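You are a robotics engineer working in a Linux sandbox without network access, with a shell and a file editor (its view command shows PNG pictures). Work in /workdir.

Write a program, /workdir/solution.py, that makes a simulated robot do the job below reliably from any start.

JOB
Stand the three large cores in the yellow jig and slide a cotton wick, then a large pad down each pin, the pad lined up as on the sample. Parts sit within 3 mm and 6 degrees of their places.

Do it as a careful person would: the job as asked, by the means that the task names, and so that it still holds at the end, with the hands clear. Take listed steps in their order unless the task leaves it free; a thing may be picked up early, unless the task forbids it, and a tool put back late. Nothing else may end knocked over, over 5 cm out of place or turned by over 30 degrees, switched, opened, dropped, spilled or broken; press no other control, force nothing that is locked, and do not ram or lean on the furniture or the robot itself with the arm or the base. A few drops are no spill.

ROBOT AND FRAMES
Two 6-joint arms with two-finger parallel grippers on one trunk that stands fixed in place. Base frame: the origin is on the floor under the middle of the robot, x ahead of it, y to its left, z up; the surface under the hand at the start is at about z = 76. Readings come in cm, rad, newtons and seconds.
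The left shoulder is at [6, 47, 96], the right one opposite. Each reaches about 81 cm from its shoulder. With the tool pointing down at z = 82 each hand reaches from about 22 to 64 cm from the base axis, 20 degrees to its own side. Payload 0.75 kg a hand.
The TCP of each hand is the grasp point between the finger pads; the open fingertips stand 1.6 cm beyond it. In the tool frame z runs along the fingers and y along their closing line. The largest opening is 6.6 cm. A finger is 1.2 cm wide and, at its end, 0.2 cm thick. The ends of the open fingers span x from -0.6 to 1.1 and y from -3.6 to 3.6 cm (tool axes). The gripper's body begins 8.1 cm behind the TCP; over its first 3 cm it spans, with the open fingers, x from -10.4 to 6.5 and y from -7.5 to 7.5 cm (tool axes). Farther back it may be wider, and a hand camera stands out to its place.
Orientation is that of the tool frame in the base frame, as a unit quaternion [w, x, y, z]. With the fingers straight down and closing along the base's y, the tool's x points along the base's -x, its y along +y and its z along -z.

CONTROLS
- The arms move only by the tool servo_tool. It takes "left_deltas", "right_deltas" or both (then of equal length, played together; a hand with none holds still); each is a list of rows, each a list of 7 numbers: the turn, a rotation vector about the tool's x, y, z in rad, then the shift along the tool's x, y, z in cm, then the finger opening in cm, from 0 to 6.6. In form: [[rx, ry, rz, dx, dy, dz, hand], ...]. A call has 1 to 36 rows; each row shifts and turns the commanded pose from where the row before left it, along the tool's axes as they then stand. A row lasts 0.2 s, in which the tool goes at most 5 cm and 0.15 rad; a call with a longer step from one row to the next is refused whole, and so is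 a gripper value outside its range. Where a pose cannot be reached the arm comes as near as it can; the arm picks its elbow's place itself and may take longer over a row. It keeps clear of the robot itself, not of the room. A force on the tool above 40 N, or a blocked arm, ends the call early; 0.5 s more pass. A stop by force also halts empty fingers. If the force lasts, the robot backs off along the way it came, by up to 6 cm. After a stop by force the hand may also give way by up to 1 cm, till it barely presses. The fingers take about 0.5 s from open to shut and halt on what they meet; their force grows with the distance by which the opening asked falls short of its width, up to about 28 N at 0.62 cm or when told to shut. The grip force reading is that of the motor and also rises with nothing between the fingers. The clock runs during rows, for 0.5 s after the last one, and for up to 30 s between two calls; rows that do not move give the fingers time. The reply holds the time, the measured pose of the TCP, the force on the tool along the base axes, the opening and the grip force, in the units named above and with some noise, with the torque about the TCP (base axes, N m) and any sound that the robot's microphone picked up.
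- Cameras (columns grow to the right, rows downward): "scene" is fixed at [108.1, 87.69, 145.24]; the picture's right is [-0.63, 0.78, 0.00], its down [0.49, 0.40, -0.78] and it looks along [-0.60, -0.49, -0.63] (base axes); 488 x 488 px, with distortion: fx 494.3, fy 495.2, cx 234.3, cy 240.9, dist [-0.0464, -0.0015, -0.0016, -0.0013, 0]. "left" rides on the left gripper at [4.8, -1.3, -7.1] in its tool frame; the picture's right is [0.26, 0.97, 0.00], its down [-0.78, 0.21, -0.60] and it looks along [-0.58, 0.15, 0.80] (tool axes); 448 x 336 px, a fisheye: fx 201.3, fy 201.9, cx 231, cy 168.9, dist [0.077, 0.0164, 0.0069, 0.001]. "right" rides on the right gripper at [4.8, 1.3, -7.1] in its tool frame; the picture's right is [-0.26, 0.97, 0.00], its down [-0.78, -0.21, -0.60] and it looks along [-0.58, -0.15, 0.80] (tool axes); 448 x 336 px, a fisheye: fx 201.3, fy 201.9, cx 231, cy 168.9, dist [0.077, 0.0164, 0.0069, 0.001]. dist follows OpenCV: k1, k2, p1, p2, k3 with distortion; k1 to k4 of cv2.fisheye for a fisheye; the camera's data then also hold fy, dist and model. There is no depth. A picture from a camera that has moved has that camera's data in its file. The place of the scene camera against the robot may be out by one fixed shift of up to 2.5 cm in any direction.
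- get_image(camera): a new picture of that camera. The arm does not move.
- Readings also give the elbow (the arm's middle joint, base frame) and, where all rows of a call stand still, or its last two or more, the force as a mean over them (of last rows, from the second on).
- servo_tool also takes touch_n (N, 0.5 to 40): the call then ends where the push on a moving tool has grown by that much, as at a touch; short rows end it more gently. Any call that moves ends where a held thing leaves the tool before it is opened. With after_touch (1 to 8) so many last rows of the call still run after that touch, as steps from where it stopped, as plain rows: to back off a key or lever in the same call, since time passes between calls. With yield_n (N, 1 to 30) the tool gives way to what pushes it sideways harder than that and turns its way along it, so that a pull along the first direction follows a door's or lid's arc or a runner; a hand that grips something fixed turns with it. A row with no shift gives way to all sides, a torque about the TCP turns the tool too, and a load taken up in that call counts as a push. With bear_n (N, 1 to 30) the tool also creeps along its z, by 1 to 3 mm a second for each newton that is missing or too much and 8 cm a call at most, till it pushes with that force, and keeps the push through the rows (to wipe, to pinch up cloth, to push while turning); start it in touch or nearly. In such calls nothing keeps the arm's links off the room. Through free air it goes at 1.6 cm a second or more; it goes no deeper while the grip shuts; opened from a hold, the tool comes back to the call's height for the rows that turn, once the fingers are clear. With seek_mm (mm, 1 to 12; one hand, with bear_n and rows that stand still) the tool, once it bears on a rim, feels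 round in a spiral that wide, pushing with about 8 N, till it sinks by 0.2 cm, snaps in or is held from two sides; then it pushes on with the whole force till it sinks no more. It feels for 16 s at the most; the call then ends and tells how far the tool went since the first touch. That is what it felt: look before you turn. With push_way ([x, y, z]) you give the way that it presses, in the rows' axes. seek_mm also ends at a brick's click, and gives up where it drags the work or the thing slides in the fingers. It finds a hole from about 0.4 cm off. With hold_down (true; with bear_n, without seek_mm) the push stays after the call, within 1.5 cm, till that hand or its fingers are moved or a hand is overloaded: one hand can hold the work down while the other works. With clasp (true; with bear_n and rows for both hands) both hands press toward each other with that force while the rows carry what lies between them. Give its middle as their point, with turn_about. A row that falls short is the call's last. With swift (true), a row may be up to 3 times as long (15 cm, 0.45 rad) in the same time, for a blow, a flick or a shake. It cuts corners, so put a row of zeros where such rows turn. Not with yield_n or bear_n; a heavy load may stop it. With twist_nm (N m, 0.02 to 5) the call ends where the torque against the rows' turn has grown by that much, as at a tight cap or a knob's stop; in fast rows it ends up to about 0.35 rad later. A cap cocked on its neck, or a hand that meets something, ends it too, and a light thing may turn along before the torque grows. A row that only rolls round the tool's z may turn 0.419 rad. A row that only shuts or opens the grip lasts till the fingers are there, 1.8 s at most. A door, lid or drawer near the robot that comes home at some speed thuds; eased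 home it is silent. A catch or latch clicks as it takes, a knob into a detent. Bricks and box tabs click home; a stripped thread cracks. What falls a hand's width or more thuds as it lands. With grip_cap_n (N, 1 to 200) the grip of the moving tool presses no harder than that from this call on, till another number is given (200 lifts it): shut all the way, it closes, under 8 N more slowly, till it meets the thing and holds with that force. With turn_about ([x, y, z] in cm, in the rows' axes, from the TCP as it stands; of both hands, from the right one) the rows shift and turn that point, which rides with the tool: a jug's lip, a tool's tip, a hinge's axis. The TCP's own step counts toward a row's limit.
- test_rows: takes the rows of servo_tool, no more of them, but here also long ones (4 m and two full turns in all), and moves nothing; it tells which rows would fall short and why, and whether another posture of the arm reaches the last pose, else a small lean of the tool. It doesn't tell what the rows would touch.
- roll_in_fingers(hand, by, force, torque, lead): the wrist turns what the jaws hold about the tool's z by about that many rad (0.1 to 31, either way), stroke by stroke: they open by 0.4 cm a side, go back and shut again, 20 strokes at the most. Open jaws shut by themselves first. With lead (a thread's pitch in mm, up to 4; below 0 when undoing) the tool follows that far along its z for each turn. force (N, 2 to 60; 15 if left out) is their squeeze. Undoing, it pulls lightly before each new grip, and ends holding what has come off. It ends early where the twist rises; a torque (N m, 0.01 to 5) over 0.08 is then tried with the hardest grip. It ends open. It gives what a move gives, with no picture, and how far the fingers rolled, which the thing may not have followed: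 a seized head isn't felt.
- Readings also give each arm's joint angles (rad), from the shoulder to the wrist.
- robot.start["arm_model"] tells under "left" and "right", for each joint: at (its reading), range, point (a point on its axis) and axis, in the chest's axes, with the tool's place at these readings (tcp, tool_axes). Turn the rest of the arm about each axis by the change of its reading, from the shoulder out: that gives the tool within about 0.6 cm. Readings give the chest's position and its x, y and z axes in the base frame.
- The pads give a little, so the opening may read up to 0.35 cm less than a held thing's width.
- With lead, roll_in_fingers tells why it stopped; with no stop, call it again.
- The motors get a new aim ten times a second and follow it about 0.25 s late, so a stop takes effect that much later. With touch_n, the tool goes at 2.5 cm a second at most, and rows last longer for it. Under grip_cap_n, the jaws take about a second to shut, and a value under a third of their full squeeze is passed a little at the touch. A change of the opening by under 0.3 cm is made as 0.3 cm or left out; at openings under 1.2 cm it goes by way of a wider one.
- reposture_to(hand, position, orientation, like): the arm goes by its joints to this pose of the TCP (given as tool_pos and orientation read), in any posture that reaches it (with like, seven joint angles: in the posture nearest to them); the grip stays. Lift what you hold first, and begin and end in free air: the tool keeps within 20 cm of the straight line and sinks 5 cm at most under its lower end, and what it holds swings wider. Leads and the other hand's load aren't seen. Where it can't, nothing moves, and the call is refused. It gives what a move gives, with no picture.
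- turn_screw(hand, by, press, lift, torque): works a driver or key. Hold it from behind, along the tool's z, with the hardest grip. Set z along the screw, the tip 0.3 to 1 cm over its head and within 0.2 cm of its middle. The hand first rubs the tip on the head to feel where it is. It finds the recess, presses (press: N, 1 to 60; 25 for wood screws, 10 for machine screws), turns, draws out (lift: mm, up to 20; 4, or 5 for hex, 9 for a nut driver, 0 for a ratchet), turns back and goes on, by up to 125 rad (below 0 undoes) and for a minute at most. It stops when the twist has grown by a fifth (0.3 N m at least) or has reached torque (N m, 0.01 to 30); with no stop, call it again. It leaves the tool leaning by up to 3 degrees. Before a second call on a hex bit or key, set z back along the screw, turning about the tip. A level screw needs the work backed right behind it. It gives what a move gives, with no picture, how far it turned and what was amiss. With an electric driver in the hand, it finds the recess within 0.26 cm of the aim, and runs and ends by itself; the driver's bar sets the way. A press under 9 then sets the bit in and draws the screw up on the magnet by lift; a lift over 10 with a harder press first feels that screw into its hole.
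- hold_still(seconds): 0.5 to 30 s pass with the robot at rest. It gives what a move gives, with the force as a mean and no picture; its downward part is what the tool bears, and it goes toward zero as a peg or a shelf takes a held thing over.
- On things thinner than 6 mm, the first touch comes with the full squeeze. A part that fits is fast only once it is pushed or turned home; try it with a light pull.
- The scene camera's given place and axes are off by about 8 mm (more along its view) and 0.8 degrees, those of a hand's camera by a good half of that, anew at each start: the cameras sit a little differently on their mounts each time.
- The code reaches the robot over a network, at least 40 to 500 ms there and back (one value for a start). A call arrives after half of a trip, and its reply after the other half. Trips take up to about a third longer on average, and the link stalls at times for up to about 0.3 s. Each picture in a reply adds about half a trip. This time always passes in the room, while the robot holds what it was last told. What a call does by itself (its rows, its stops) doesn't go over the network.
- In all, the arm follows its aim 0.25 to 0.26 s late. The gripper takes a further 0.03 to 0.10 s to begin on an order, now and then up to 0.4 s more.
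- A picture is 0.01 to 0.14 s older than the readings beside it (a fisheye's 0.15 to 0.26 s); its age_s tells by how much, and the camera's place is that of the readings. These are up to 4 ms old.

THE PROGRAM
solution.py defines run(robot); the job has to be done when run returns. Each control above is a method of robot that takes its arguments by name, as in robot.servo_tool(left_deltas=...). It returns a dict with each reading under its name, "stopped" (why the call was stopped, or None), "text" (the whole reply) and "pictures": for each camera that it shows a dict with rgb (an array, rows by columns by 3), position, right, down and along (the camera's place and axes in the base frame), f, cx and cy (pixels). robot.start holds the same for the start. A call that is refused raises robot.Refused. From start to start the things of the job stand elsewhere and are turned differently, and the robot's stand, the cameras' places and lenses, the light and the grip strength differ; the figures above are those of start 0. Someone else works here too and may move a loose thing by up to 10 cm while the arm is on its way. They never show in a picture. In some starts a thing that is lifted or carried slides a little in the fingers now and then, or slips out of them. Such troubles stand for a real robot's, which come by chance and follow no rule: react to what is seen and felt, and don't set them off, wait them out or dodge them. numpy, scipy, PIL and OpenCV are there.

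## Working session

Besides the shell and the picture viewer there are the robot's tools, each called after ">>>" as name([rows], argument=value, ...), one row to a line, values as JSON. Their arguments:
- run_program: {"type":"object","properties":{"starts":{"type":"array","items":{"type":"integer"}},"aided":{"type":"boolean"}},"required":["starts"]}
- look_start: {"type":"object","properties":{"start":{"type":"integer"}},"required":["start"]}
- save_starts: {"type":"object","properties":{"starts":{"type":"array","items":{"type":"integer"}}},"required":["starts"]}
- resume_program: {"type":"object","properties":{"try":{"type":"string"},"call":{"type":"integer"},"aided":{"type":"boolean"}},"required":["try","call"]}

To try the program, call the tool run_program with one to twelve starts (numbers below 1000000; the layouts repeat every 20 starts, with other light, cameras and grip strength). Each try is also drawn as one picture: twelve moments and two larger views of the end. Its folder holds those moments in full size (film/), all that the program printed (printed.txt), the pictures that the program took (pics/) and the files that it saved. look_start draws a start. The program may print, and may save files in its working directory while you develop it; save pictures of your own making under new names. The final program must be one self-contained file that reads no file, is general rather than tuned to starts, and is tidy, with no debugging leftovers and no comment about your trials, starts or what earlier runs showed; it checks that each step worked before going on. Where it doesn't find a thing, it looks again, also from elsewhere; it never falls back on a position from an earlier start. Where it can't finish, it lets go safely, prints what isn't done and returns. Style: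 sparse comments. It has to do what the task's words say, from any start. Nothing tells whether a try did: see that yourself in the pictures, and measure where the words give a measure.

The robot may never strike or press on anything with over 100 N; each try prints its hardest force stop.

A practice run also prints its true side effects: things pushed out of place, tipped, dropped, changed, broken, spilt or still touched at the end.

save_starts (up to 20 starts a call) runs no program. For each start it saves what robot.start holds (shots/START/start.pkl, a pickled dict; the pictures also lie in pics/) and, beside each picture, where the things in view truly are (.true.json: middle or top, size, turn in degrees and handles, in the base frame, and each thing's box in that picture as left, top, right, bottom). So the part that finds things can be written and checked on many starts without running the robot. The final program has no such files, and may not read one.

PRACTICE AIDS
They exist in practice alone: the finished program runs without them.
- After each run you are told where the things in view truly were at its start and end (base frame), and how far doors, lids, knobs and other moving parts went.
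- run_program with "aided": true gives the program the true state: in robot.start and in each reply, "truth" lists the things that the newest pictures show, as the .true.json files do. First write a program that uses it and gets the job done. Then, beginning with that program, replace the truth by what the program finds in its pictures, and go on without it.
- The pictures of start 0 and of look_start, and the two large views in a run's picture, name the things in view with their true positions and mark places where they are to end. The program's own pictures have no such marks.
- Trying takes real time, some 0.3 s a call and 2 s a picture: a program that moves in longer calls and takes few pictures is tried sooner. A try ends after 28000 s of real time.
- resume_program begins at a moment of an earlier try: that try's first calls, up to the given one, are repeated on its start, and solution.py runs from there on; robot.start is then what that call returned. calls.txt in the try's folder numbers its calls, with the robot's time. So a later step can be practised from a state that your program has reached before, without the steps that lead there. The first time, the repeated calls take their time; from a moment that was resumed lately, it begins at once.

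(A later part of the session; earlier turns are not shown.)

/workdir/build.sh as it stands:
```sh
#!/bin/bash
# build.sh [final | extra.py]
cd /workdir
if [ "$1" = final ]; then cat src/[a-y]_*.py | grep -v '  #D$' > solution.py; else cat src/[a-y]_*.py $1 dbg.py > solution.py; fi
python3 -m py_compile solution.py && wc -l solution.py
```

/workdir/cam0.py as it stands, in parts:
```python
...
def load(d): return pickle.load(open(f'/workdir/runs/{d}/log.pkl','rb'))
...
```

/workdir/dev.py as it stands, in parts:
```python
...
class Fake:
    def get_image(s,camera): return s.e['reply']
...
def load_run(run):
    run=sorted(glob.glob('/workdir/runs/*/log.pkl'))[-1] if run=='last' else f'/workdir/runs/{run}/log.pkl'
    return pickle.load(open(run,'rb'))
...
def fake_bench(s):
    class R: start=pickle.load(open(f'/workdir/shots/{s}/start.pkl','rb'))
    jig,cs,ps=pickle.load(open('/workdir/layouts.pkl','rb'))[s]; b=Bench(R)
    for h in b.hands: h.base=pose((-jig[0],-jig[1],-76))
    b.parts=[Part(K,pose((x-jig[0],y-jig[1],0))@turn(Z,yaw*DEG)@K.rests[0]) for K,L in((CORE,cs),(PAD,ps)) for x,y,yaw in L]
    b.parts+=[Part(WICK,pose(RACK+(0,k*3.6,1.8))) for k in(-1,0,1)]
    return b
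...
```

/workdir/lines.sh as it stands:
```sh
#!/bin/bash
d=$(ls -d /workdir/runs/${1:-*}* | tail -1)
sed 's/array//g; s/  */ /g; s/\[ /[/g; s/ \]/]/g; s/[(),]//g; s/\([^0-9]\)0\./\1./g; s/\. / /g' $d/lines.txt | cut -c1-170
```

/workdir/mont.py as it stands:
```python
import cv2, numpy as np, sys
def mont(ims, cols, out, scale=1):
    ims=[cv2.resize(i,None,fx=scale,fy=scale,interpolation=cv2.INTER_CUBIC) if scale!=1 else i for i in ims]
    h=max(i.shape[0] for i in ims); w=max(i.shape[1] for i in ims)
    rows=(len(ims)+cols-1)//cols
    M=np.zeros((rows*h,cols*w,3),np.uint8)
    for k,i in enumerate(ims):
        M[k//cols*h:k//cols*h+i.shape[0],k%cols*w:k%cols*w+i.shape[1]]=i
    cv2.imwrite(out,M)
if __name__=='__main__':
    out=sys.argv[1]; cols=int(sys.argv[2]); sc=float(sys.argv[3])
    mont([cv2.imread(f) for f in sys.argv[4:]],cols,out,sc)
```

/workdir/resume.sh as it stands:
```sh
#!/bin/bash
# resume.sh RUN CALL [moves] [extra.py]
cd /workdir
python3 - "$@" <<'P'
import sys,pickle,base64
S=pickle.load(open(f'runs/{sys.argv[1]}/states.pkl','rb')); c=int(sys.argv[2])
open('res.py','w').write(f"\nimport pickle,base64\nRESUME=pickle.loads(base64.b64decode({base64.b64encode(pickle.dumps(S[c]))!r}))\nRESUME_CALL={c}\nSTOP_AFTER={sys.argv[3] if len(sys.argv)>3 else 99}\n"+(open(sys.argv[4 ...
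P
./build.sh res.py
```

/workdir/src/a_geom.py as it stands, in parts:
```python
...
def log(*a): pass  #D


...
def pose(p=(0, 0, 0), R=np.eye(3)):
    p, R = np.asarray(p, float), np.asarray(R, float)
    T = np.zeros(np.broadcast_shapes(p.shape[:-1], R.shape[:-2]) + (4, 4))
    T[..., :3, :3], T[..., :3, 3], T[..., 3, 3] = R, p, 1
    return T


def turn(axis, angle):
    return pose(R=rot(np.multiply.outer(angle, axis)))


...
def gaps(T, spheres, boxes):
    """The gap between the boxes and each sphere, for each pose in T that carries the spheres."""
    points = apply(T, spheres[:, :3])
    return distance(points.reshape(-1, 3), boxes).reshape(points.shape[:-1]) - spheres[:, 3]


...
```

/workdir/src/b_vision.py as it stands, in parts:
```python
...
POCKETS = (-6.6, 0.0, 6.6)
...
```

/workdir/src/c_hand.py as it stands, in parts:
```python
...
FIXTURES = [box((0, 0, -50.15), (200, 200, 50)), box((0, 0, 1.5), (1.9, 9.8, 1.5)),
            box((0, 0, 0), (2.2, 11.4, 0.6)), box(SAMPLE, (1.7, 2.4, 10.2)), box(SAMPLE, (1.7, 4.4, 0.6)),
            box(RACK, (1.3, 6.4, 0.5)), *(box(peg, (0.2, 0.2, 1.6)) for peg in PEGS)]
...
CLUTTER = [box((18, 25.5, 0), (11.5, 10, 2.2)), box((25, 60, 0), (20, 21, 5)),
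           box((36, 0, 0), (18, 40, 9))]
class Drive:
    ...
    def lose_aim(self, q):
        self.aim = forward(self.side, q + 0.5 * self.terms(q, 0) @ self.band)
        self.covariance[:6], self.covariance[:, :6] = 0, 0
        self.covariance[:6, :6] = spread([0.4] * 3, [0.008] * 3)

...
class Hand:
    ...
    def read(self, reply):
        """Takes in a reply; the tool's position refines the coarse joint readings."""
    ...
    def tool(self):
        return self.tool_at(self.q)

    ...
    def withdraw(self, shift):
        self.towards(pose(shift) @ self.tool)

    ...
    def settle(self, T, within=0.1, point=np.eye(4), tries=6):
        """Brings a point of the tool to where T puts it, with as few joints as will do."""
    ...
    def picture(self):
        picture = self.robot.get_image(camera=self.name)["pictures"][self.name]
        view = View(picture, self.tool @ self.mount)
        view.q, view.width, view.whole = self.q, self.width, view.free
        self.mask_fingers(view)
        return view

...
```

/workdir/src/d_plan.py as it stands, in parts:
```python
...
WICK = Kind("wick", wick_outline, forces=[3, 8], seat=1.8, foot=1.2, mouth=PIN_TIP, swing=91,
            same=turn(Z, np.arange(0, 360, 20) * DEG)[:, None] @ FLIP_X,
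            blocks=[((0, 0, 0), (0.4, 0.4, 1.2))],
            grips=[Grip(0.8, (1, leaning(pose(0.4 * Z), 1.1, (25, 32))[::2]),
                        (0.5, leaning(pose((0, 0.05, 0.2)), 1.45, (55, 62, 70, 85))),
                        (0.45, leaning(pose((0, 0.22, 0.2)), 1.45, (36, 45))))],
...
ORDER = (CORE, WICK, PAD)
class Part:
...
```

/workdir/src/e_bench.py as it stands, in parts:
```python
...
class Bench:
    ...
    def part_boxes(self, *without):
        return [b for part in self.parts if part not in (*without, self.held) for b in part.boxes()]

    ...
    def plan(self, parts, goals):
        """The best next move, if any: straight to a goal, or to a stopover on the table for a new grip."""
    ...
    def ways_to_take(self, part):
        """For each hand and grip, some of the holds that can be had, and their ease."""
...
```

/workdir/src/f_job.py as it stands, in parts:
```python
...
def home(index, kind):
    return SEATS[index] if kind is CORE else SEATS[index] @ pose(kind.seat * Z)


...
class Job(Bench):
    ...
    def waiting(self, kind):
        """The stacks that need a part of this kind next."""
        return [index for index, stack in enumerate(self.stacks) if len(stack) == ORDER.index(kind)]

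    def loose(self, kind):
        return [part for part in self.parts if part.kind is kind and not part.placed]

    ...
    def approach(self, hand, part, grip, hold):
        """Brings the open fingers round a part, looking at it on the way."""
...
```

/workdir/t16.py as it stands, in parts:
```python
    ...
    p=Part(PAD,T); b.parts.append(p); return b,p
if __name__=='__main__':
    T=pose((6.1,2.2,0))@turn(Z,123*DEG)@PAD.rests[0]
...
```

```bash
cd /workdir/runs/025_start40/pics && python3 /workdir/mont.py /workdir/o.png 4 0.75 399_right.png 401_right.png 406_right.png 415_right.png 417_right.png 420_right.png 422_right.png 425_right.png 430_right.png 434_right.png 435_right.png 439_right.png; for i in 417 420 422 425 430 434; do python3 -c "
import json;d=json.load(open('${i}_right.json'));print($i,[round(x,1) for x in d['position']],[round(x,2) for x in d['along']])"; done
```

```text
417 [51.6, -3.2, 96.3] [-0.21, 0.66, -0.72]
420 [32.4, -30.2, 85.1] [0.53, 0.83, -0.19]
422 [33.6, -27.6, 82.1] [0.53, 0.83, -0.17]
425 [34.4, -25.8, 79.8] [0.53, 0.83, -0.17]
430 [34.5, -25.7, 83.1] [0.53, 0.83, -0.17]
434 [53.0, -2.7, 97.6] [0.19, 0.12, -0.97]
```

View /workdir/o.png

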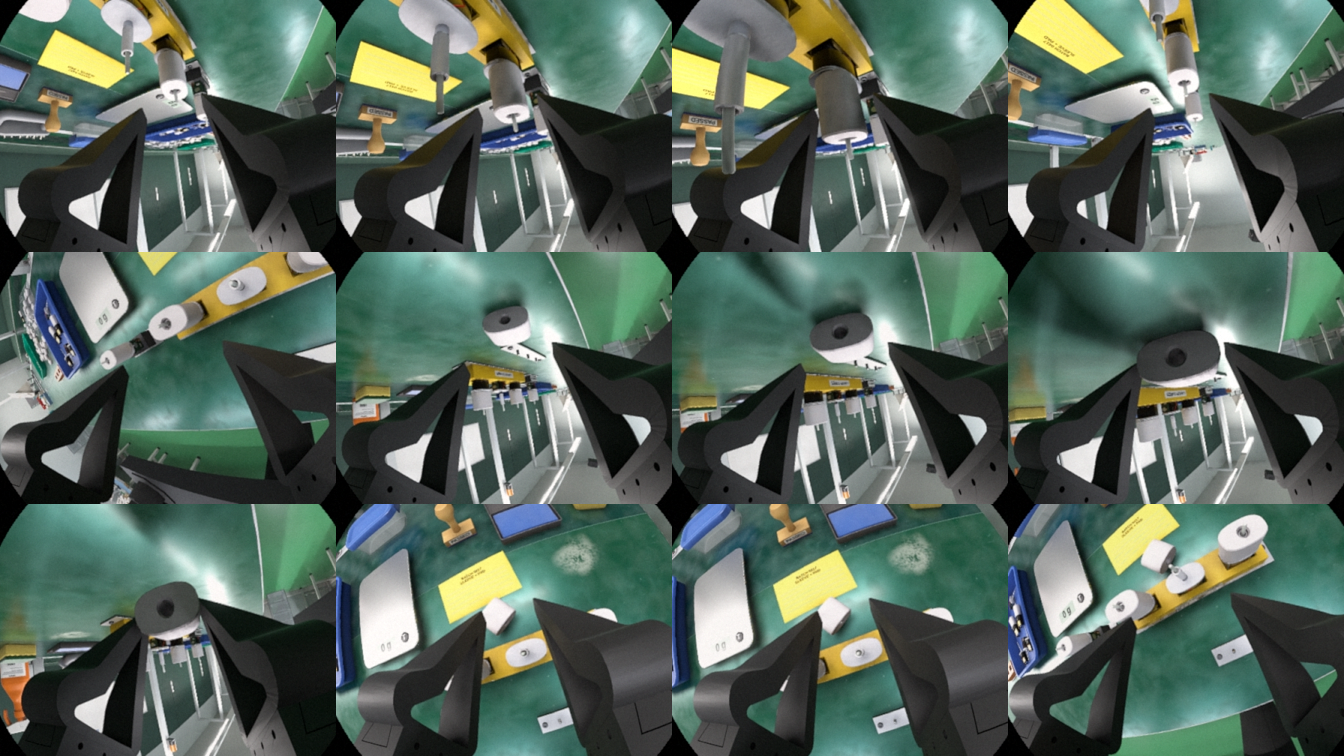

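```bash
cd /workdir && sed -n 384,394p runs/025_start40/calls.txt; grep -h -B3 -A6 -E 'left the tool|has left' runs/02[01]*/lines.txt runs/024_start{2[0-7],3*}/lines.txt runs/01[5-9]*/lines.txt 2>/dev/null | grep -E 'STOP|TROUBLE|MOVE|grip' | cut -c1-130 | head -60
```

```text
384 795.0 s servo_tool
385 795.4 s servo_tool
386 796.5 s servo_tool
387 799.3 s servo_tool
388 799.4 s get_image
389 805.6 s servo_tool
390 806.8 s servo_tool
391 809.3 s servo_tool
392 809.4 s get_image
393 810.1 s get_image
394 812.0 s servo_tool
348   grip 0.72 14.9 [ 1.6 -0.6 -0.3]
361 TROUBLE the wick has left the fingers
829 STOP stopped in row 3 (left hand): the held thing left the tool; the commanded pose is now the measured one
829   grip 2.11 19.4 [ 5.5 -4.1 -0.3]
406   grip 0.71 15.3 [ 2.3 -1.5  0. ]
420 TROUBLE the wick has left the fingers
688   grip 3.44 3.8 [-4.  -3.8 -0.2]
690 STOP stopped in row 3 (right hand): the held thing left the tool; the commanded pose is now the measured one
746 STOP stopped in row 3 (right hand): the held thing left the tool; the commanded pose is now the measured one
746   grip 2.12 24.3 [-1.5 -0.6 -0.5]
805 STOP stopped in row 5 (right hand): the held thing left the tool; the commanded pose is now the measured one
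827 STOP stopped in row 1 (right hand): the held thing left the tool; the commanded pose is now the measured one
976   grip 3.42 2.8 [-0.4  0.6 -1.1]
977 STOP stopped in row 1 (left hand): the held thing left the tool; the commanded pose is now the measured one
1064 STOP stopped in row 3 (right hand): the held thing left the tool; the commanded pose is now the measured one
1064   grip 2.14 2.4 [4.8 5.5 1.5]
394   grip 0.77 5.9 [ 2.6 -6.  -0.2]
409 TROUBLE the wick has left the fingers
435 MOVE wick left [-10.5  -4.5] 0.8 25d 0.0 
941 STOP stopped in row 3 (right hand): the held thing left the tool; the commanded pose is now the measured one
941   grip 3.3 3.3 [4.3 5.8 0.9]
1007 STOP stopped in row 3 (right hand): the held thing left the tool; the commanded pose is now the measured one
1007   grip 2.11 30.4 [-7.4 -5.   0.4]
1048 STOP stopped in row 3 (right hand): the held thing left the tool; the commanded pose is now the measured one
1048   grip 3.26 3.2 [ 3.2  0.1 -0.2]
1051 TROUBLE the pad cannot be fitted as it is held
1136 STOP stopped in row 3 (right hand): the held thing left the tool; the commanded pose is now the measured one
1136   grip 3.3 3.7 [ 0.1 -0.1  2.2]
1207 STOP stopped in row 3 (left hand): the held thing left the tool; the commanded pose is now the measured one
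1207   grip 2.11 30.7 [ 4.1 -3.   0.1]
1255   grip 3.3 4.2 [-3.2 -5.1  0.3]
1257 STOP stopped in row 1 (right hand): the held thing left the tool; the commanded pose is now the measured one
1276 MOVE pad left [-15.9 -11.9] 4.4 65t 6.6 
1300   grip 3.52 5.0 [ 1.  -3.3  0.2]
1301 STOP stopped in row 1 (left hand): the held thing left the tool; the commanded pose is now the measured one
1306 TROUBLE the pad cannot be fitted as it is held
1310 TROUBLE there is no free way for the left arm
1315 TROUBLE there is no free way for the left arm
1320 TROUBLE there is no free way for the left arm
299   grip 0.68 16.8 [ 1.7 -3.5 -0.1]
317 TROUBLE the wick has left the fingers
333 MOVE wick left [-10.5  -0.9] 0.8 32d 0.0 
594 STOP stopped in row 3 (left hand): the held thing left the tool; the commanded pose is now the measured one
594   grip 2.12 19.2 [ 0.3 -0.2 -1.3]
682 STOP stopped in row 3 (right hand): the held thing left the tool; the commanded pose is now the measured one
682   grip 2.12 19.4 [ 0.3  0.8 -1.9]
713   grip 3.42 4.6 [1.9 0.4 0.4]
714 STOP stopped in row 2 (right hand): the held thing left the tool; the commanded pose is now the measured one
732 MOVE pad left [-15.8 -11.9] 4.4 120d 0.0 
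454 STOP stopped in row 3 (right hand): the held thing left the tool; the commanded pose is now the measured one
454   grip 0.42 8.5 [-2.5 -6.2 -0.1]
454 TROUBLE the fingers did not shut squarely on a wick
458 MOVE wick right [-10.4  -4.5] 0.8 25d 0.0 
461 TROUBLE a wick is not where it was
493 STOP stopped in row 3 (right hand): the held thing left the tool; the commanded pose is now the measured one
493   grip 3.3 3.4 [ 0.9  0.4 -1.7]
570 STOP stopped in row 3 (right hand): the held thing left the tool; the commanded pose is now the measured one
570   grip 3.28 3.4 [ 2.6  1.4 -1.6]
621 STOP stopped in row 3 (right hand): the held thing left the tool; the commanded pose is now the measured one
621   grip 2.08 30.2 [2.9 2.8 0.8]
```

```bash
cd /workdir && nproc && free -g | head -2 && export OMP_NUM_THREADS=1 && cat > t17.py <<'E'
exec(open('dev.py').read())
import multiprocessing as mp
def scene(s,kind,T,lack):
    b=fake_bench(s); b.parts=[p for p in b.parts if ORDER.index(p.kind)>ORDER.index(kind)]
    for i in range(3):
        for K in ORDER[:ORDER.index(kind)+1]:
            if K is kind and i==lack: continue
            p=Part(K,home(i,K)); p.placed=True; b.parts.append(p)
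    p=Part(kind,T); b.parts.append(p); return b,p
def one(a):
    s,k,seed=a; kind=ORDER[k]; r=np.random.default_rng(seed)
    for _ in range(200):
        lack=r.integers(3); xy=np.array([0,POCKETS[lack]])+r.normal(0,5,2)
        T=pose((*xy,0))@turn(Z,r.uniform(0,6.3))@kind.rests[r.choice([0,0,0,1]) if kind is not WICK else 0]
        b,p=scene(s,kind,T,lack)
        if gaps(T,kind.spheres,FIXTURES[1:]+CLUTTER+b.part_boxes(p)).min()>0.05: break
    return s,k,xy,bool(b.ways_to_take(p)),T,lack
if __name__=='__main__':
    t0=time.time()
    with mp.Pool(3) as P: R=P.map(one,[(s,k,i) for s in (6,1,0) for k in range(3) for i in range(80)])
    pickle.dump(R,open('drops.pkl','wb'))
    for s in (6,1,0):
        for k in range(3):
            f=[r[3] for r in R if r[0]==s and r[1]==k and r[2][0]<0]; g=[r[3] for r in R if r[0]==s and r[1]==k and r[2][0]>0]
            print(s,ORDER[k].name,'front %.2f (%d) behind %.2f (%d)'%(np.mean(f),len(f),np.mean(g),len(g)))
    print(time.time()-t0)
E
python3 t17.py; grep -n 'get_image' runs/025_start46/calls.txt | wc -l
```

```text
2
               total        used        free      shared  buff/cache   available
Mem:               3           0           3           0           0           3
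6 core front 0.75 (32) behind 0.75 (48)
6 wick front 0.84 (43) behind 0.35 (37)
6 pad front 1.00 (37) behind 0.44 (43)
1 core front 0.65 (31) behind 0.45 (49)
1 wick front 0.78 (41) behind 0.13 (39)
1 pad front 1.00 (37) behind 0.23 (43)
0 core front 0.77 (31) behind 0.16 (49)
0 wick front 0.81 (43) behind 0.08 (37)
0 pad front 1.00 (37) behind 0.19 (43)
82.04167532920837
105
```

```bash
cd /workdir && for d in runs/01[5-9]_* runs/02[0-4]_*; do [ -f $d/lines.txt ] || continue; n=$(grep -c TROUBLE $d/lines.txt); echo "$(basename $d) [$n] $(grep TROUBLE $d/lines.txt | sed 's/TROUBLE //; s/the commanded pose is now the measured one//; s/stopped in row . (.* hand): //' | cut -c1-50 | head -5 | tr '\n' ';')"; done | cut -c1-230; grep -h 'STOP' runs/02[0-4]*/lines.txt | grep -v 'left the tool' | cut -c1-200
```

```text
015_start10 [36] 225 the core does not go in;367 the core does not go in;426 no free way for the left arm;785 a pad was missed by the fingers;816 a pad was missed by the fingers;
015_start15 [30] 474 a pad was missed by the fingers;519 a pad was missed by the fingers;565 a pad was missed by the fingers;610 a pad was missed by the fingers;656 a pad was missed by the fingers;
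015_start3 [34] 287 a core is not where it was;453 a wick does not sit right;549 a wick does not sit right;575 out of the left arm's reach;788 a pad was missed by the fingers;
016_start10 [2] 267 the right arm was stopped on its way;314 the left arm was stopped on its way;
016_start15 [1] 248 the left arm was stopped on its way;
017_start0 [5] 227 a core is not where it was;569 a pad does not sit right yet;656 a pad does not sit right yet;682 a pad does not sit right yet;804 a pad has shifted on its pin;
017_start1 [5] 110 a core is not where it was;244 the core has left the fingers;890 the pad cannot be fitted as it is held;1019 a pad does not sit right yet;1019 a pad cannot be taken hold of to put it right;
017_start2 [5] 609 a pad does not sit right yet;724 a pad does not sit right yet;750 a pad does not sit right yet;875 a pad has shifted on its pin;925 a pad has shifted on its pin;
017_start4 [5] 123 there is no free way for the left arm;229 a core is not where it was;337 a core is not where it was;370 the core cannot be fitted as it is held;638 a pad does not sit right yet;
017_start5 [5] 193 a core is not where it was;246 a core is not where it was;514 a pad does not sit right yet;707 a pad was missed by the fingers;725 the pad cannot be fitted as it is held;
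017_start6 [5] 551 the pad cannot be fitted as it is held;620 a pad does not sit right yet;620 a pad cannot be taken hold of to put it right;620 a pad cannot be taken hold of to put it right;620 a pad cannot be taken hold of to pu
018_start11 [9] 524 a pad is not where it was;678 a pad does not sit right yet;721 a pad does not sit right yet;770 a pad does not sit right yet;815 a pad does not sit right yet;
018_start13 [2] 202 a core is not where it was;255 a core is not where it was;
018_start15 [0] 
018_start17 [0] 
018_start7 [0] 
018_start9 [9] 393 the wick has left the fingers;557 no way was found to handle a wick;557 no way was found to handle a wick;557 no way was found to handle a wick;557 no way was found to handle a wick;
019_start15 [6] 133 the core has left the fingers;396 the wick has left the fingers;504 the wick has left the fingers;663 the pad has left the fingers;892 the pad has left the fingers;
019_start9 [10] 109 the core has left the fingers;238 the left arm the held thing left the tool; ;272 the left arm the held thing left the tool; ;553 the core does not go in;644 the wick has left the fingers;
020_start11 [3] 150 a core is not where it was;361 the wick has left the fingers;840 a pad does not sit right yet;
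020_start12 [4] 420 the wick has left the fingers;757 a pad does not sit right yet;858 a pad is not where it was put;1040 a pad has shifted on its pin;
020_start14 [17] 409 the wick has left the fingers;614 a wick is not where it was;1051 the pad cannot be fitted as it is held;1062 the right arm cannot go straight to its aim;1071 the right arm cannot go straight to its aim;
020_start19 [1] 317 the wick has left the fingers;
021_start21 [2] 454 the fingers did not shut squarely on a wick;461 a wick is not where it was;
021_start23 [1] 637 a pad does not sit right yet;
021_start24 [0] 
021_start28 [0] 
021_start30 [0] 
021_start34 [0] 
021_start36 [1] 660 the pad has left the fingers;
021_start38 [1] 727 the pad has left the fingers;
022_start21 [0] 
023_start21 [0] 
024_start20 [0] 
024_start22 [1] 264 the right arm stopped in row 11 (right hand): ;
024_start25 [2] 699 the pad has left the fingers;972 a pad has shifted on its pin;
024_start26 [1] 293 the left arm the held thing left the tool; ;
024_start27 [1] 96 a core is not where it was;
024_start29 [4] 129 the core cannot be fitted as it is held;737 the right arm the held thing left the tool; ;750 the right arm the held thing left the tool; ;784 the right arm the held thing left the tool; ;
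024_start31 [3] 111 a core is not where it was;515 the fingers did not shut squarely on a pad;689 a pad does not sit right yet;
024_start32 [1] 760 a pad has shifted on its pin;
024_start33 [0] 
024_start35 [0] 
024_start37 [0] 
024_start39 [3] 118 the left arm the held thing left the tool; ;698 a pad does not sit right yet;727 a pad does not sit right yet;
478 STOP stopped in row 2 (left hand): the force on the tool passed its limit at 40 N (the readings are from after the stop); the commanded pose is now the measured one
```

```bash
cd /workdir && grep -l 'passed its limit' runs/02*/lines.txt; grep -h 'TROUBLE' runs/024_start22/lines.txt; for r in 021_start36 021_start38 024_start25 024_start26 024_start39 024_start22; do echo "== $r"; ./lines.sh $r | grep -B7 -A12 -E 'TROUBLE.*(has left|left the tool|row 11)' | grep -E 'MOVE|grip|STOP|TROUBLE|vantage|^[0-9]+ (core|pad|wick) |still' | cut -c1-130; done
```

```text
runs/020_start14/lines.txt
264 TROUBLE the right arm stopped in row 11 (right hand): the held thing left the tool; the commanded pose is now the measured one
== 021_start36
654 grip 3.4 3.0 [2 -1.9 .6]
656 STOP stopped in row 4 left hand: the held thing left the tool; the commanded pose is now the measured one
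660 still holds .0 sup .39
660 TROUBLE the pad has left the fingers
660 still holds .0 sup .38
681 pad [.97 [-9.2 6.3] [-.03 -.06 -.13] 90 89 0]
681 MOVE pad left [-9.2 6.3] 4.4 120t 6.6 
== 021_start38
710 STOP stopped in row 3 right hand: the held thing left the tool; the commanded pose is now the measured one
710 grip 2.55 .0 [-.4 -.7 -.8]
712 STOP stopped in row 6 right hand: the held thing left the tool; the commanded pose is now the measured one
727 still holds .0 sup .11
727 TROUBLE the pad has left the fingers
727 still holds .0 sup .11
754 pad [.97 [-4.6 -2.7] [-.06 -.07 -.05] 90 90 0]
799 pad [.89 [8.4 -13.1] [.03 .07 -.04] 90 90 1]
799 MOVE pad right [-4.7 -2.8] 3.4 90d [-13 6.] 
825 grip 2.55 4.5 [-.6 -1.8 -.5]
== 024_start25
696 STOP stopped in row 3 left hand: the held thing left the tool; the commanded pose is now the measured one
696 grip 3.42 3.2 [1.4 -1 .4]
699 still holds .0 sup .35
699 TROUBLE the pad has left the fingers
699 still holds .0 sup .32
729 pad [.95 [-16.2 -15.2] [-.07 .04 -.07] 90 87 -1]
729 MOVE pad left [-16.2 -15.2] 4.4 45t 6.6 
755 grip 3.38 8.1 [-1.8 1.1 -.1]
757 STOP stopped in row 1 left hand: the held thing left the tool; the commanded pose is now the measured one
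== 024_start26
286 grip 4.34 25.0 [2.1 -.4 .8]
289 vantage -3.0 3.0 .89
292 STOP stopped in row 5 left hand: the held thing left the tool; the commanded pose is now the measured one
293 TROUBLE the left arm stopped in row 5 left hand: the held thing left the tool; the commanded pose is now the measured one
311 core [.75 [-7.4 22.4] [.03 .14 .01] 85 85 0]
311 MOVE core left [-7.4 22.4] 4.4 40t .0 
352 grip 4.34 24.7 [-.1 3.1 .4]
== 024_start39
111 grip 4.35 22.8 [-2.7 1.4 .]
114 vantage .0 3.0 .6
117 STOP stopped in row 6 left hand: the held thing left the tool; the commanded pose is now the measured one
118 TROUBLE the left arm stopped in row 6 left hand: the held thing left the tool; the commanded pose is now the measured one
134 core [.72 [-13.3 17.5] [.1  .18 -.02] 85 85 2]
134 MOVE core left [-3.2 31.5] 4.4 65d 6.6 
== 024_start22
260 grip 4.35 20.2 [4.8 6.4 .1]
263 STOP stopped in row 11 right hand: the held thing left the tool; the commanded pose is now the measured one
264 TROUBLE the right arm stopped in row 11 right hand: the held thing left the tool; the commanded pose is now the measured one
289 core [.87 [-8.4 20.4] [-.06 .04 -.01] 85 86 0]
289 MOVE core left [-8.4 20.4] 4.4 100t [-13 21.] 
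```

```bash
cd /workdir && cat > solution.py <<'E'
def run(robot):
    s = robot.start
    print(s.get("stopped"))
    for k in ("time_s", "right_tool_pos", "right_orientation", "right_force", "right_gripper_width", "right_finger_force"):
        print(k, s[k])
    print(s["text"][-400:])
    r = robot.get_image(camera="right")
    print([(t["centre"], t["yaw"], t["tilt"]) for t in r.get("truth") or [] if t["name"] == "large pad"])
E
awk 'NR>1{d=$2-p} {p=$2; if ($4=="servo_tool") printf "%s:%.1f ", $1, d; else printf "| "}' runs/025_start46/calls.txt; echo; awk 'NR>1{d=$2-p} {p=$2; if ($4=="servo_tool") printf "%s:%.1f ", $1, d; else printf "| "}' runs/025_start47/calls.txt
```

```text
1:0.0 2:2.8 | 4:4.6 | 6:3.4 | 8:3.5 | 10:5.4 | 12:4.7 | 14:10.5 15:1.1 16:4.0 | 18:4.8 | 20:4.1 | 22:3.6 | 24:5.5 | 26:4.7 | 28:24.8 29:1.0 30:7.5 | 32:2.9 | 34:3.3 35:1.6 | 37:2.1 38:2.8 | 40:7.8 | 42:3.1 | 44:2.7 45:1.6 | 47:3.0 48:2.5 49:1.3 50:2.6 | 52:9.9 | 54:2.9 | 56:3.4 57:1.5 | 59:2.1 60:2.8 61:4.0 | 63:2.5 64:2.0 65:2.0 66:2.6 | 68:5.5 69:5.4 | 71:2.8 | 73:3.3 | 75:2.1 76:2.8 | 78:6.7 | 80:2.9 | 82:2.9 83:1.7 | 85:3.3 86:2.4 87:1.4 88:2.6 | 90:10.6 91:5.7 | 93:2.6 | 95:3.3 96:1.5 97:1.6 | 99:2.0 100:2.8 101:8.5 102:3.0 | 104:2.6 105:2.0 106:1.5 107:2.6 | 109:9.4 110:3.0 | 112:2.6 | 114:3.0 115:1.6 116:1.6 117:1.6 118:1.6 | 120:2.3 121:2.8 | 123:9.3 124:2.3 | 126:3.1 | 128:2.9 129:1.9 | 131:3.0 132:2.4 133:1.4 134:2.8 | 136:8.6 | 138:2.6 | 140:3.2 141:1.7 | 143:1.9 144:1.4 145:3.0 | 147:3.3 | 149:3.1 | 151:3.1 152:1.6 153:1.6 154:1.5 | 156:3.1 157:2.4 158:2.1 159:2.0 160:2.7 | 162:4.9 | 164:2.6 | 166:3.1 | 168:2.9 169:1.4 170:3.0 | 172:5.8 | 174:3.1 | 176:3.2 177:1.6 178:1.6 179:1.6 | 181:3.0 182:1.8 183:2.4 184:2.2 185:2.0 186:2.6 | 188:6.3 189:5.8 | 191:2.7 | 193:3.2 | 195:3.0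 196:1.3 197:2.9 | 199:5.9 | 201:2.9 | 203:3.2 204:1.6 205:1.6 206:1.6 | 208:3.0 209:1.8 210:2.3 211:2.2 212:1.6 213:2.6 | 215:9.5 | 217:2.8 | 219:3.1 | 221:2.4 222:2.8 | 224:6.0 | 226:2.7 | 228:3.0 229:1.8 230:1.7 231:1.6 | 233:3.1 | 235:1.6 236:1.4 237:1.6 238:2.6 | 240:9.1 | 242:2.7 | 244:3.4 245:1.8 | 247:2.5 248:3.0 | 250:10.0 251:1.0 | 253:3.0 | 255:3.5 256:1.6 | 258:2.6 | 260:3.0 | 262:2.2 263:1.3 264:2.3 265:2.1 266:2.9 267:1.5 268:2.7 | 270:9.5 271:3.4 | 273:2.8 | 275:3.3 | 277:2.7 278:1.9 279:1.4 280:1.7 281:1.6 282:1.6 283:1.6 284:1.6 285:2.6 | 287:9.2 288:2.6 | 290:2.8 | 292:3.1 | 294:2.5 295:2.8 | 297:6.8 | 299:2.9 | 301:3.1 302:1.6 | 304:3.0 | 306:2.1 307:1.4 308:2.0 309:2.0 310:2.2 311:1.4 312:2.6 | 314:3.6 | 316:2.9 | 318:3.1 | 320:7.8 321:2.3 
1:0.0 2:2.7 | 4:4.1 | 6:3.9 | 8:3.3 | 10:5.1 | 12:4.6 | 14:10.3 15:1.1 16:4.1 | 18:4.9 | 20:4.6 | 22:3.5 | 24:5.2 | 26:3.9 | 28:27.4 29:6.3 | 31:2.6 | 33:3.2 | 35:2.0 36:2.9 | 38:7.7 | 40:3.1 | 42:2.9 43:1.5 44:1.5 45:1.5 46:1.4 | 48:2.8 49:2.1 50:2.1 51:2.4 | 53:9.5 54:5.1 | 56:2.7 | 58:3.0 | 60:2.1 61:2.7 62:8.2 63:1.3 | 65:2.4 66:1.8 67:2.3 68:2.5 | 70:9.4 71:3.1 | 73:2.6 | 75:3.2 | 77:1.9 78:2.9 | 80:8.6 81:2.1 | 83:2.7 | 85:2.9 86:1.4 | 88:2.8 89:2.3 90:1.5 91:2.5 | 93:9.4 94:7.4 | 96:2.5 | 98:3.1 | 100:2.0 101:3.0 102:8.1 103:3.1 | 105:2.3 106:1.8 107:1.5 108:2.4 | 110:6.3 111:5.1 | 113:2.6 | 115:3.0 | 117:1.9 118:2.9 | 120:6.7 | 122:2.7 | 124:2.9 125:1.5 126:1.5 | 128:2.9 129:2.3 130:1.7 131:2.5 | 133:11.2 134:2.6 | 136:2.6 | 138:2.8 | 140:2.8 141:1.2 142:2.9 | 144:5.4 | 146:3.1 | 148:3.3 149:1.5 150:1.4 151:1.5 | 153:3.3 154:1.6 155:2.1 156:2.3 157:1.4 158:2.5 | 160:5.9 | 162:2.4 | 164:3.0 | 166:2.8 167:1.2 168:2.7 | 170:5.9 | 172:3.2 | 174:3.0 175:1.5 176:1.5 | 178:2.9 179:1.7 180:2.1 181:2.2 182:1.5 183:2.5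 | 185:4.9 | 187:2.6 | 189:3.0 190:1.5 | 192:1.9 193:1.2 194:1.9 195:2.5 196:3.0 | 198:3.0 | 200:2.6 | 202:4.9 203:4.5 | 205:3.1 | 207:32.4 208:5.2 | 210:2.4 | 212:3.1 | 214:2.3 215:1.2 216:2.9 217:7.4 | 219:2.2 220:1.9 221:1.2 222:2.5 | 224:8.8 | 226:2.3 | 228:3.0 229:1.4 | 231:2.8 232:1.2 233:2.9 | 235:7.4 | 237:3.4 | 239:3.5 240:1.5 241:1.5 | 243:3.3 244:1.6 245:2.3 246:2.1 247:1.5 248:2.5 | 250:9.1 251:2.8 | 253:2.5 | 255:3.0 | 257:3.2 258:2.9 | 260:7.1 | 262:2.4 | 264:3.0 265:1.5 266:1.4 267:1.5 268:1.5 269:1.4 270:1.5 271:1.4 272:1.5 | 274:2.9 | 276:1.7 277:1.7 278:1.8 279:2.1 280:1.9 281:2.0 282:1.9 283:2.1 284:2.0 285:2.1 286:1.9 287:2.0 288:1.9 289:2.5 | 291:5.4 | 293:2.5 | 295:3.1 | 297:2.5 298:1.6 299:1.5 300:1.9 301:2.5 | 303:7.9 | 305:2.6 | 307:3.2 | 309:3.7 310:2.9 | 312:6.4 | 314:3.0 | 316:3.0 | 318:2.9 | 320:1.4 321:1.3 322:2.0 323:2.1 324:2.1 325:1.4 326:2.5 | 328:5.0 | 330:8.8 331:2.7 | 333:2.5 | 335:3.3 | 337:3.7 338:2.7 | 340:7.7 | 342:3.2 | 344:4.1 345:1.6 346:1.5 347:1.4 | 349:3.5 | 351:2.9 352:1.7 353:1.9 354:2.0 355:2.1 356:1.5 357:2.5 | 359:6.5 | 361:2.6 | 363:3.3 364:1.4 | 366:2.4 367:2.1 368:1.5 369:1.5 370:2.4 | 372:3.2 | 374:3.2 | 376:2.7 | 378:3.1 | 380:2.4 | 382:3.1 | 384:2.8 385:1.6 386:1.4 387:2.5 | 389:2.8 | 391:2.7 | 393:2.8 | 395:3.0 | 397:6.3 398:2.2 
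```

>>> resume_program(try="025_start40", call=389, aided=true)

```text
start 40: the program ran to its end; ended at 806 s after 1 calls; force stops 0; side effects: none; picture: runs/026_start40/film.png
truly, at the start (base frame, cm): large core middle [41.8, 23.8, 77.3], turned 79.0 degrees; cotton wick middle [43.0, -2.9, 77.8], turned -90.0 degrees; large pad middle [36.9, -2.2, 77.2], turned 14.0 degrees; large core middle [44.8, 16.7, 77.3], turned 91.0 degrees; cotton wick middle [43.0, -6.5, 77.8], turned -90.0 degrees; large pad middle [39.3, -18.3, 77.2], turned -23.0 degrees; large core middle [43.4, 8.5, 77.3], turned 95.0 degrees; cotton wick middle [43.0, -10.1, 77.8], turned -90.0 degrees; large pad middle [34.9, 6.8, 77.2], turned 95.0 degrees; batch card middle [66.0, 2.0, 76.1], turned -86.0 degrees
truly, at the end (base frame, cm): large core middle [53.5, -2.0, 81.2], turned -90.0 degrees; large pad middle [53.5, -8.6, 83.0], turned 91.0 degrees; large core middle [53.5, -8.6, 81.2], turned 90.0 degrees; cotton wick middle [53.6, -2.0, 83.1], turned -35.0 degrees; large pad middle [59.6, 0.2, 77.2], turned 123.0 degrees; large core middle [53.5, 4.6, 81.2], turned 90.0 degrees; cotton wick middle [53.5, -8.6, 83.1], turned 1.0 degrees; large pad middle [53.5, 4.6, 83.0], turned -91.0 degrees; batch card middle [66.0, 2.0, 76.1], turned -86.0 degrees; bench scale tare button middle [62.4, 16.5, 77.9], slid to -0.0 (shut 0.0, open 0.2); rubber stamp middle [78.0, 2.0, 79.9], turned -90.0 degrees; ink pad middle [78.5, -10.0, 76.8], turned -90.0 degrees; bench scale middle [71.0, 22.0, 76.9], turned -90.0 degrees; sponge middle [78.0, -24.0, 77.6]; vaporiser core middle [67.5, 45.9, 77.2], turned 78.0 degrees; vaporiser core middle [66.3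, 55.1, 77.2], turned 97.0 degrees
truly, parts that move: bench scale tare button slides from 0 (shut) to 2 (open) mm: -0 at the start, -0 to -0 on the way, -0 at the end
stopped in row 22 (right hand): the held thing left the tool; the commanded pose is now the measured one
time_s 805.6
right_tool_pos [52.96, -1.89, 93.46]
right_orientation [-0.057, 0.946, -0.102, 0.303]
right_force [-5.6, -6.3, -1.6]
right_gripper_width 3.31
right_finger_force 0.1

right_finger_force: 0.1
right_joint angles: [0.897, 0.857, 0.0, 0.763, -0.501, 1.115, -1.899]
right_elbow: [22.61, -26.23, 111.1]
right joints allow a turn about the tool's z of: [4.887, -1.047]
chest position: [-0.01, 0.0, 95.99]
chest axes: [[1.0, 0.0, 0.0], [0.0, 1.0, 0.0], [0.0, 0.0, 1.0]]
stopped in row 22 (right hand): the held thing left the tool; the commanded pose is now the measured one
[([53.5, -8.6, 83.0], 91.0, 0), ([59.6, 0.2, 77.2], 123.0, 90), ([53.5, 4.6, 83.0], -91.0, 180)]
```

```bash
cd /workdir && cp final_v1.py solution.py && ./lines.sh 020_start14 | grep -B8 -A5 'passed its limit' | cut -c1-150; cd runs/025_start47/pics; python3 - <<'E'
import re,os
calls=[l.split() for l in open('../calls.txt')]
pn=sorted(f for f in os.listdir('.') if f.endswith('.png'))
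im=[int(c[0]) for c in calls if c[3]=='get_image']
print(len(pn),len(im),pn[:5])
pn=pn[len(pn)-len(im):]
m=dict(zip(im,pn)); print([(c,m[c]) for c in im if 183<c<226])
os.system('python3 /workdir/mont.py /workdir/o.png 4 0.75 '+' '.join(m[c] for c in im if 185<c<214))
E
```

```text
435 locate wick [52 51 50] sup .29 n 131 moved [- -.24 -.04 -1.5 -1.3 .] true [.01 3.84 .04] 0 2 90
435 wick [.74 [8.8 -10.9] [-19.29 6.36 1.41] 0 89 -89]
435 CHECKPOINT 159 cpu 78
435 MOVE wick left [-10.5 -4.5] .8 25d .0 
467 locate wick [53] sup .96 n 50 moved [.01 -.06 .04 .6 .7 -.3] true [-  .06 -.04] 0 1 -90
470 locate wick [53 54] sup .90 n 100 moved [-.01 -.02  .1 1 -.3] true [.02 .02 -.] 0 1 -90
474 settle [-.03 -.03 -.03 .01 .01 .]
474 locate wick [53 54 55] sup .81 n 150 moved [.02 -.02 .02 .1 -.1 -.1] true [.01 .04 -.02] 0 1 -90
478 STOP stopped in row 2 left hand: the force on the tool passed its limit at 40 N the readings are from after the stop; the commanded pose is now th
478 grip .72 9.9 [-2.1 1.9 1.5]
481 track 56 sup .95 n 20 .69 26.4
481 in hand [.36 .01 1.34] [-.07 .01 -.04 - -.3 .1] [-.1    -.08] 1 1 -40
481 vantage .0 3.0 1.36
485 track 57 sup .90 n 21 .69 27.0
133 130 ['000_left.png', '000_right.png', '000_scene.png', '004_left.png', '006_left.png']
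[(184, '216_right.png'), (186, '218_right.png'), (188, '220_right.png'), (191, '223_right.png'), (197, '230_right.png'), (199, '232_right.png'), (201, '234_right.png'), (204, '237_left.png'), (206, '240_left.png'), (209, '244_right.png'), (211, '246_right.png'), (213, '248_right.png'), (218, '253_right.png'), (223, '259_right.png'), (225, '261_right.png')]
```

View /workdir/o.png

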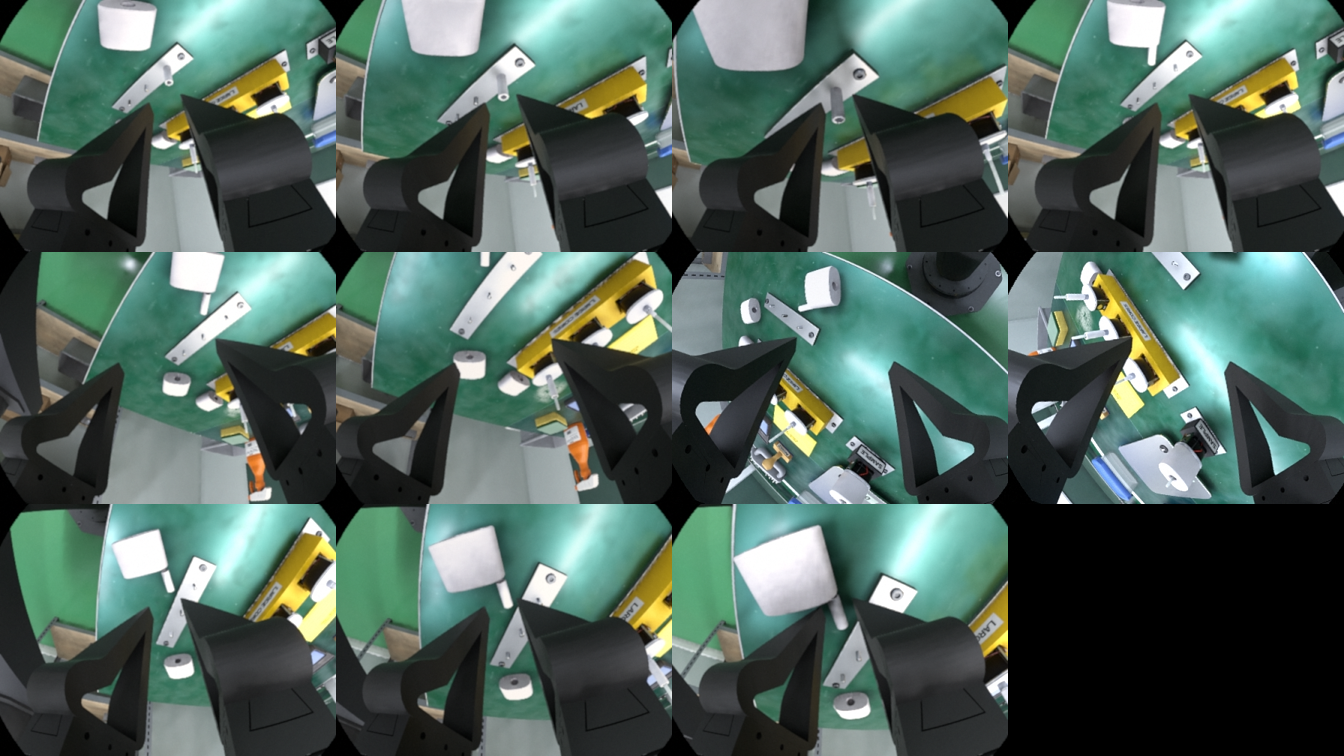

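```bash
cd /workdir && export OMP_NUM_THREADS=1 && cat > t18.py <<'E'
exec(open('dev.py').read())
for d in sorted(glob.glob('runs/02[0-4]_*')):
    if not os.path.exists(d+'/log.pkl'): continue
    L=load_run(os.path.basename(d)); out=[]
    for i,e in enumerate(L):
        if e['k']=='note' and e.get('kind')=='wick' and len(e['views'])==3 and e['views'][2]==e['views'][0]+2 and L[i-1]['k']=='pic':
            pic=L[i-1]; T=inv(pic['tool'])@e['T']; rs=[x['reply'] for x in L[i+1:i+4] if x['k']=='read'][:2]; h=pic['hand']
            before=[x['reply'] for x in L[:i] if x['k']=='read'][-1]
            out.append('y%+.2f x%.2f z%.2f w%.2f>%.2f F%.0f %s'%(T[1,3],T[0,3],T[2,3],rs[0][h+'_gripper_width'],rs[1][h+'_gripper_width'],norm(np.subtract(rs[0][h+'_force'],before[h+'_force'])),'STOP' if rs[0]['stopped'] else ''))
    print(d[5:],' | '.join(out))
E
python3 t18.py; grep -n CHECKPOINT -A1 runs/024_start20/lines.txt | grep -B1 'MOVE wick' | head; grep -n CHECKPOINT -A1 runs/021_start21/lines.txt | grep -B1 'MOVE wick'
```

```text
020_start11 y-0.02 x0.50 z1.51 w0.72>0.72 F4  | y+0.04 x0.57 z1.40 w0.74>0.74 F3  | y-0.03 x0.42 z1.48 w0.74>0.74 F5  | y+0.09 x0.52 z1.46 w0.72>0.72 F2 
020_start12 y-0.04 x0.42 z1.56 w0.71>0.71 F4  | y+0.05 x0.43 z1.40 w0.69>0.69 F8  | y-0.02 x0.44 z1.49 w0.67>0.67 F8  | y+0.02 x0.48 z1.60 w0.67>0.67 F5 
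020_start14 y+0.03 x0.39 z1.56 w0.77>0.77 F12  | y+0.05 x0.43 z1.38 w0.72>0.69 F4 STOP | y-0.04 x0.36 z1.40 w0.67>0.67 F1  | y-0.01 x0.47 z1.66 w0.69>0.69 F5 
020_start19 y+0.00 x0.60 z1.43 w0.68>0.68 F5  | y-0.03 x0.51 z1.41 w0.70>0.70 F4  | y-0.05 x0.59 z1.43 w0.70>0.70 F5  | y+0.02 x0.50 z1.51 w0.68>0.68 F7 
021_start21 y-0.05 x0.56 z1.42 w0.72>0.72 F5  | y+0.01 x0.51 z1.45 w0.68>0.68 F4  | y+0.03 x0.36 z1.23 w0.42>2.13 F5 STOP | y-0.00 x0.11 z1.69 w0.68>0.68 F5 
021_start23 y+0.01 x0.47 z1.45 w0.76>0.76 F5  | y+0.05 x0.41 z1.36 w0.69>0.69 F3  | y-0.05 x0.44 z1.44 w0.73>0.71 F2 
021_start24 y-0.06 x0.54 z1.33 w0.76>0.76 F4  | y+0.07 x0.52 z1.38 w0.72>0.72 F9  | y-0.01 x0.39 z1.39 w0.68>0.68 F7 
021_start28 y-0.01 x0.48 z1.46 w0.72>0.72 F2  | y+0.10 x0.48 z1.44 w0.68>0.68 F6  | y-0.05 x0.33 z1.21 w0.68>0.68 F9 
021_start30 y-0.03 x0.51 z1.55 w0.69>0.69 F6  | y-0.09 x0.52 z1.53 w0.71>0.71 F1  | y+0.01 x0.47 z1.49 w0.69>0.69 F2 
021_start34 y-0.07 x0.48 z1.52 w0.70>0.70 F3  | y-0.00 x0.45 z1.49 w0.73>0.73 F4  | y-0.12 x0.42 z1.43 w0.70>0.68 F5 
021_start36 y-0.00 x0.50 z1.49 w0.70>0.70 F4  | y-0.04 x0.54 z1.49 w0.70>0.70 F4  | y+0.09 x0.43 z1.33 w0.70>0.70 F4 
021_start38 y-0.07 x0.51 z1.35 w0.73>0.73 F5  | y-0.09 x0.38 z1.41 w0.73>0.73 F5  | y+0.01 x0.48 z1.44 w0.70>0.70 F5 
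022_start21 y-0.05 x0.43 z1.49 w0.72>0.72 F5 
023_start21 y-0.01 x0.48 z1.43 w0.72>0.72 F2 
024_start20 y+0.03 x0.45 z1.52 w0.67>0.67 F1  | y+0.08 x0.52 z1.35 w0.70>0.70 F2  | y-0.02 x0.47 z1.52 w0.67>0.67 F11 
024_start22 y-0.00 x0.41 z1.52 w0.73>0.69 F7  | y-0.05 x0.32 z1.37 w0.71>0.69 F5  | y+0.05 x0.51 z1.43 w0.73>0.69 F6 
024_start25 y-0.09 x0.49 z1.40 w0.80>0.68 F2  | y-0.01 x0.48 z1.51 w0.72>0.68 F6  | y+0.08 x0.56 z1.48 w0.68>0.68 F2 
024_start26 y-0.00 x0.59 z1.46 w0.78>0.70 F2  | y+0.00 x0.48 z1.45 w0.77>0.70 F9  | y-0.05 x0.55 z1.46 w0.69>0.69 F3 
024_start27 y+0.00 x0.43 z1.52 w0.71>0.71 F6  | y-0.04 x0.45 z1.47 w0.72>0.72 F2  | y+0.04 x0.53 z1.53 w0.68>0.68 F1 
024_start29 y-0.06 x0.56 z1.64 w0.65>0.65 F4  | y+0.04 x0.33 z1.40 w0.78>0.78 F2  | y+0.01 x0.32 z1.36 w0.65>0.65 F4 
024_start31 y-0.02 x0.46 z1.40 w0.71>0.71 F4  | y+0.06 x0.38 z1.46 w0.71>0.71 F3  | y-0.03 x0.43 z1.50 w0.74>0.68 F3 
024_start32 y-0.04 x0.48 z1.47 w0.78>0.71 F3  | y+0.06 x0.49 z1.50 w0.78>0.71 F3  | y-0.09 x0.46 z1.54 w0.68>0.68 F4 
024_start33 y-0.02 x0.53 z1.41 w0.78>0.71 F6  | y-0.04 x0.35 z1.42 w0.75>0.68 F2  | y-0.07 x0.42 z1.50 w0.71>0.68 F2 
139:378 CHECKPOINT 142 cpu 52
140-378 MOVE wick right [-10.5  -8.1] 0.8 25d -6.6 
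--
171:434 CHECKPOINT 168 cpu 58
172-434 MOVE wick left [-10.5  -0.9] 0.8 32d 6.6 
--
201:490 CHECKPOINT 193 cpu 63
202-490 MOVE wick right [-10.5  -4.5] 0.8 32d 0.0 
121:317 CHECKPOINT 137 cpu 58
122-317 MOVE wick left [-10.5  -0.9] 0.8 32d 6.6 
--
155:378 CHECKPOINT 167 cpu 66
156-378 MOVE wick right [-10.5  -8.1] 0.8 25d -6.6 
--
190:438 CHECKPOINT 199 cpu 73
191-438 MOVE wick right [-10.5  -4.5] 0.8 25d 0.0 
--
201:458 CHECKPOINT 209 cpu 76
202-458 MOVE wick right [-10.4  -4.5] 0.8 25d 0.0 
--
212:478 CHECKPOINT 220 cpu 79
213-478 MOVE wick right [-14.8  -2.7] 0.8 118d 0.0 Traceback (most recent call last):
  File "/workdir/t18.py", line 9, in <module>
    out.append('y%+.2f x%.2f z%.2f w%.2f>%.2f F%.0f %s'%(T[1,3],T[0,3],T[2,3],rs[0][h+'_gripper_width'],rs[1][h+'_gripper_width'],norm(np.subtract(rs[0][h+'_force'],before[h+'_force'])),'STOP' if rs[0]['stopped'] else ''))
                                                                                                        ~~^^^
IndexError: list index out of range
```

```bash
cd /workdir && cat > exp10.py <<'E'
def experiment(self, kind):
    rnd = np.random.default_rng(1)
    for round_ in range(3):
        indices, parts = self.waiting(kind), self.loose(kind)
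        hand, part, grip, hold, k, stopover = self.move = self.plan(parts, [home(i, kind) for i in indices])
        self.approach(hand, part, grip, hold)
        rows = lambda *o: {hand.name + '_deltas': [[0] * 6 + [x] for x in o]}
        for n in range(40):
            if n % 2 == 0:
                off = np.array([0, rnd.choice([-0.2, -0.1, 0, 0.1, 0.2]), rnd.choice([-0.2, 0, 0.3])])
                hand.settle(part.T @ hold @ pose(off), 0.08, tries=3)
            T = inv(hand.tool) @ part.T; f0 = hand.force; p0 = hand.tool[:3, 3]; m = (n + n // 2) % 2
            if m == 0: r = hand.robot.servo_tool(**rows(0, 0, 0), grip_cap_n=3)
            else: r = hand.robot.servo_tool(**rows(1.5, 1.2, 0.9, 0.6, 0.6), grip_cap_n=8)
            hand.read(r); w, p, f = hand.width, hand.pinch, hand.force - f0
            log('TRY', hand.name, 'M%d' % m, T[:3, 3].round(2), w, p, 'F%.0f' % norm(f), 'moved %.2f' % norm(hand.tool[:3, 3] - p0), (r['stopped'] or '')[25:70])
            if r['stopped']: hand.drive.lose_aim(hand.q)
            hand.grip(grip.opening)
            if w < 0.6 or r['stopped']:
                v = hand.picture(); log('TRY   wicks', [(t['centre'], t['tilt']) for t in v.truth if t['name'] == 'cotton wick'])
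                if w < 0.6: break
        hand.withdraw(-5 * hand.tool[:3, 2]); part.placed = True
    raise SystemError
Job.move_one = experiment
E
./resume.sh 024_start20 142 99 exp10.py
```

```text
1802 solution.py
```

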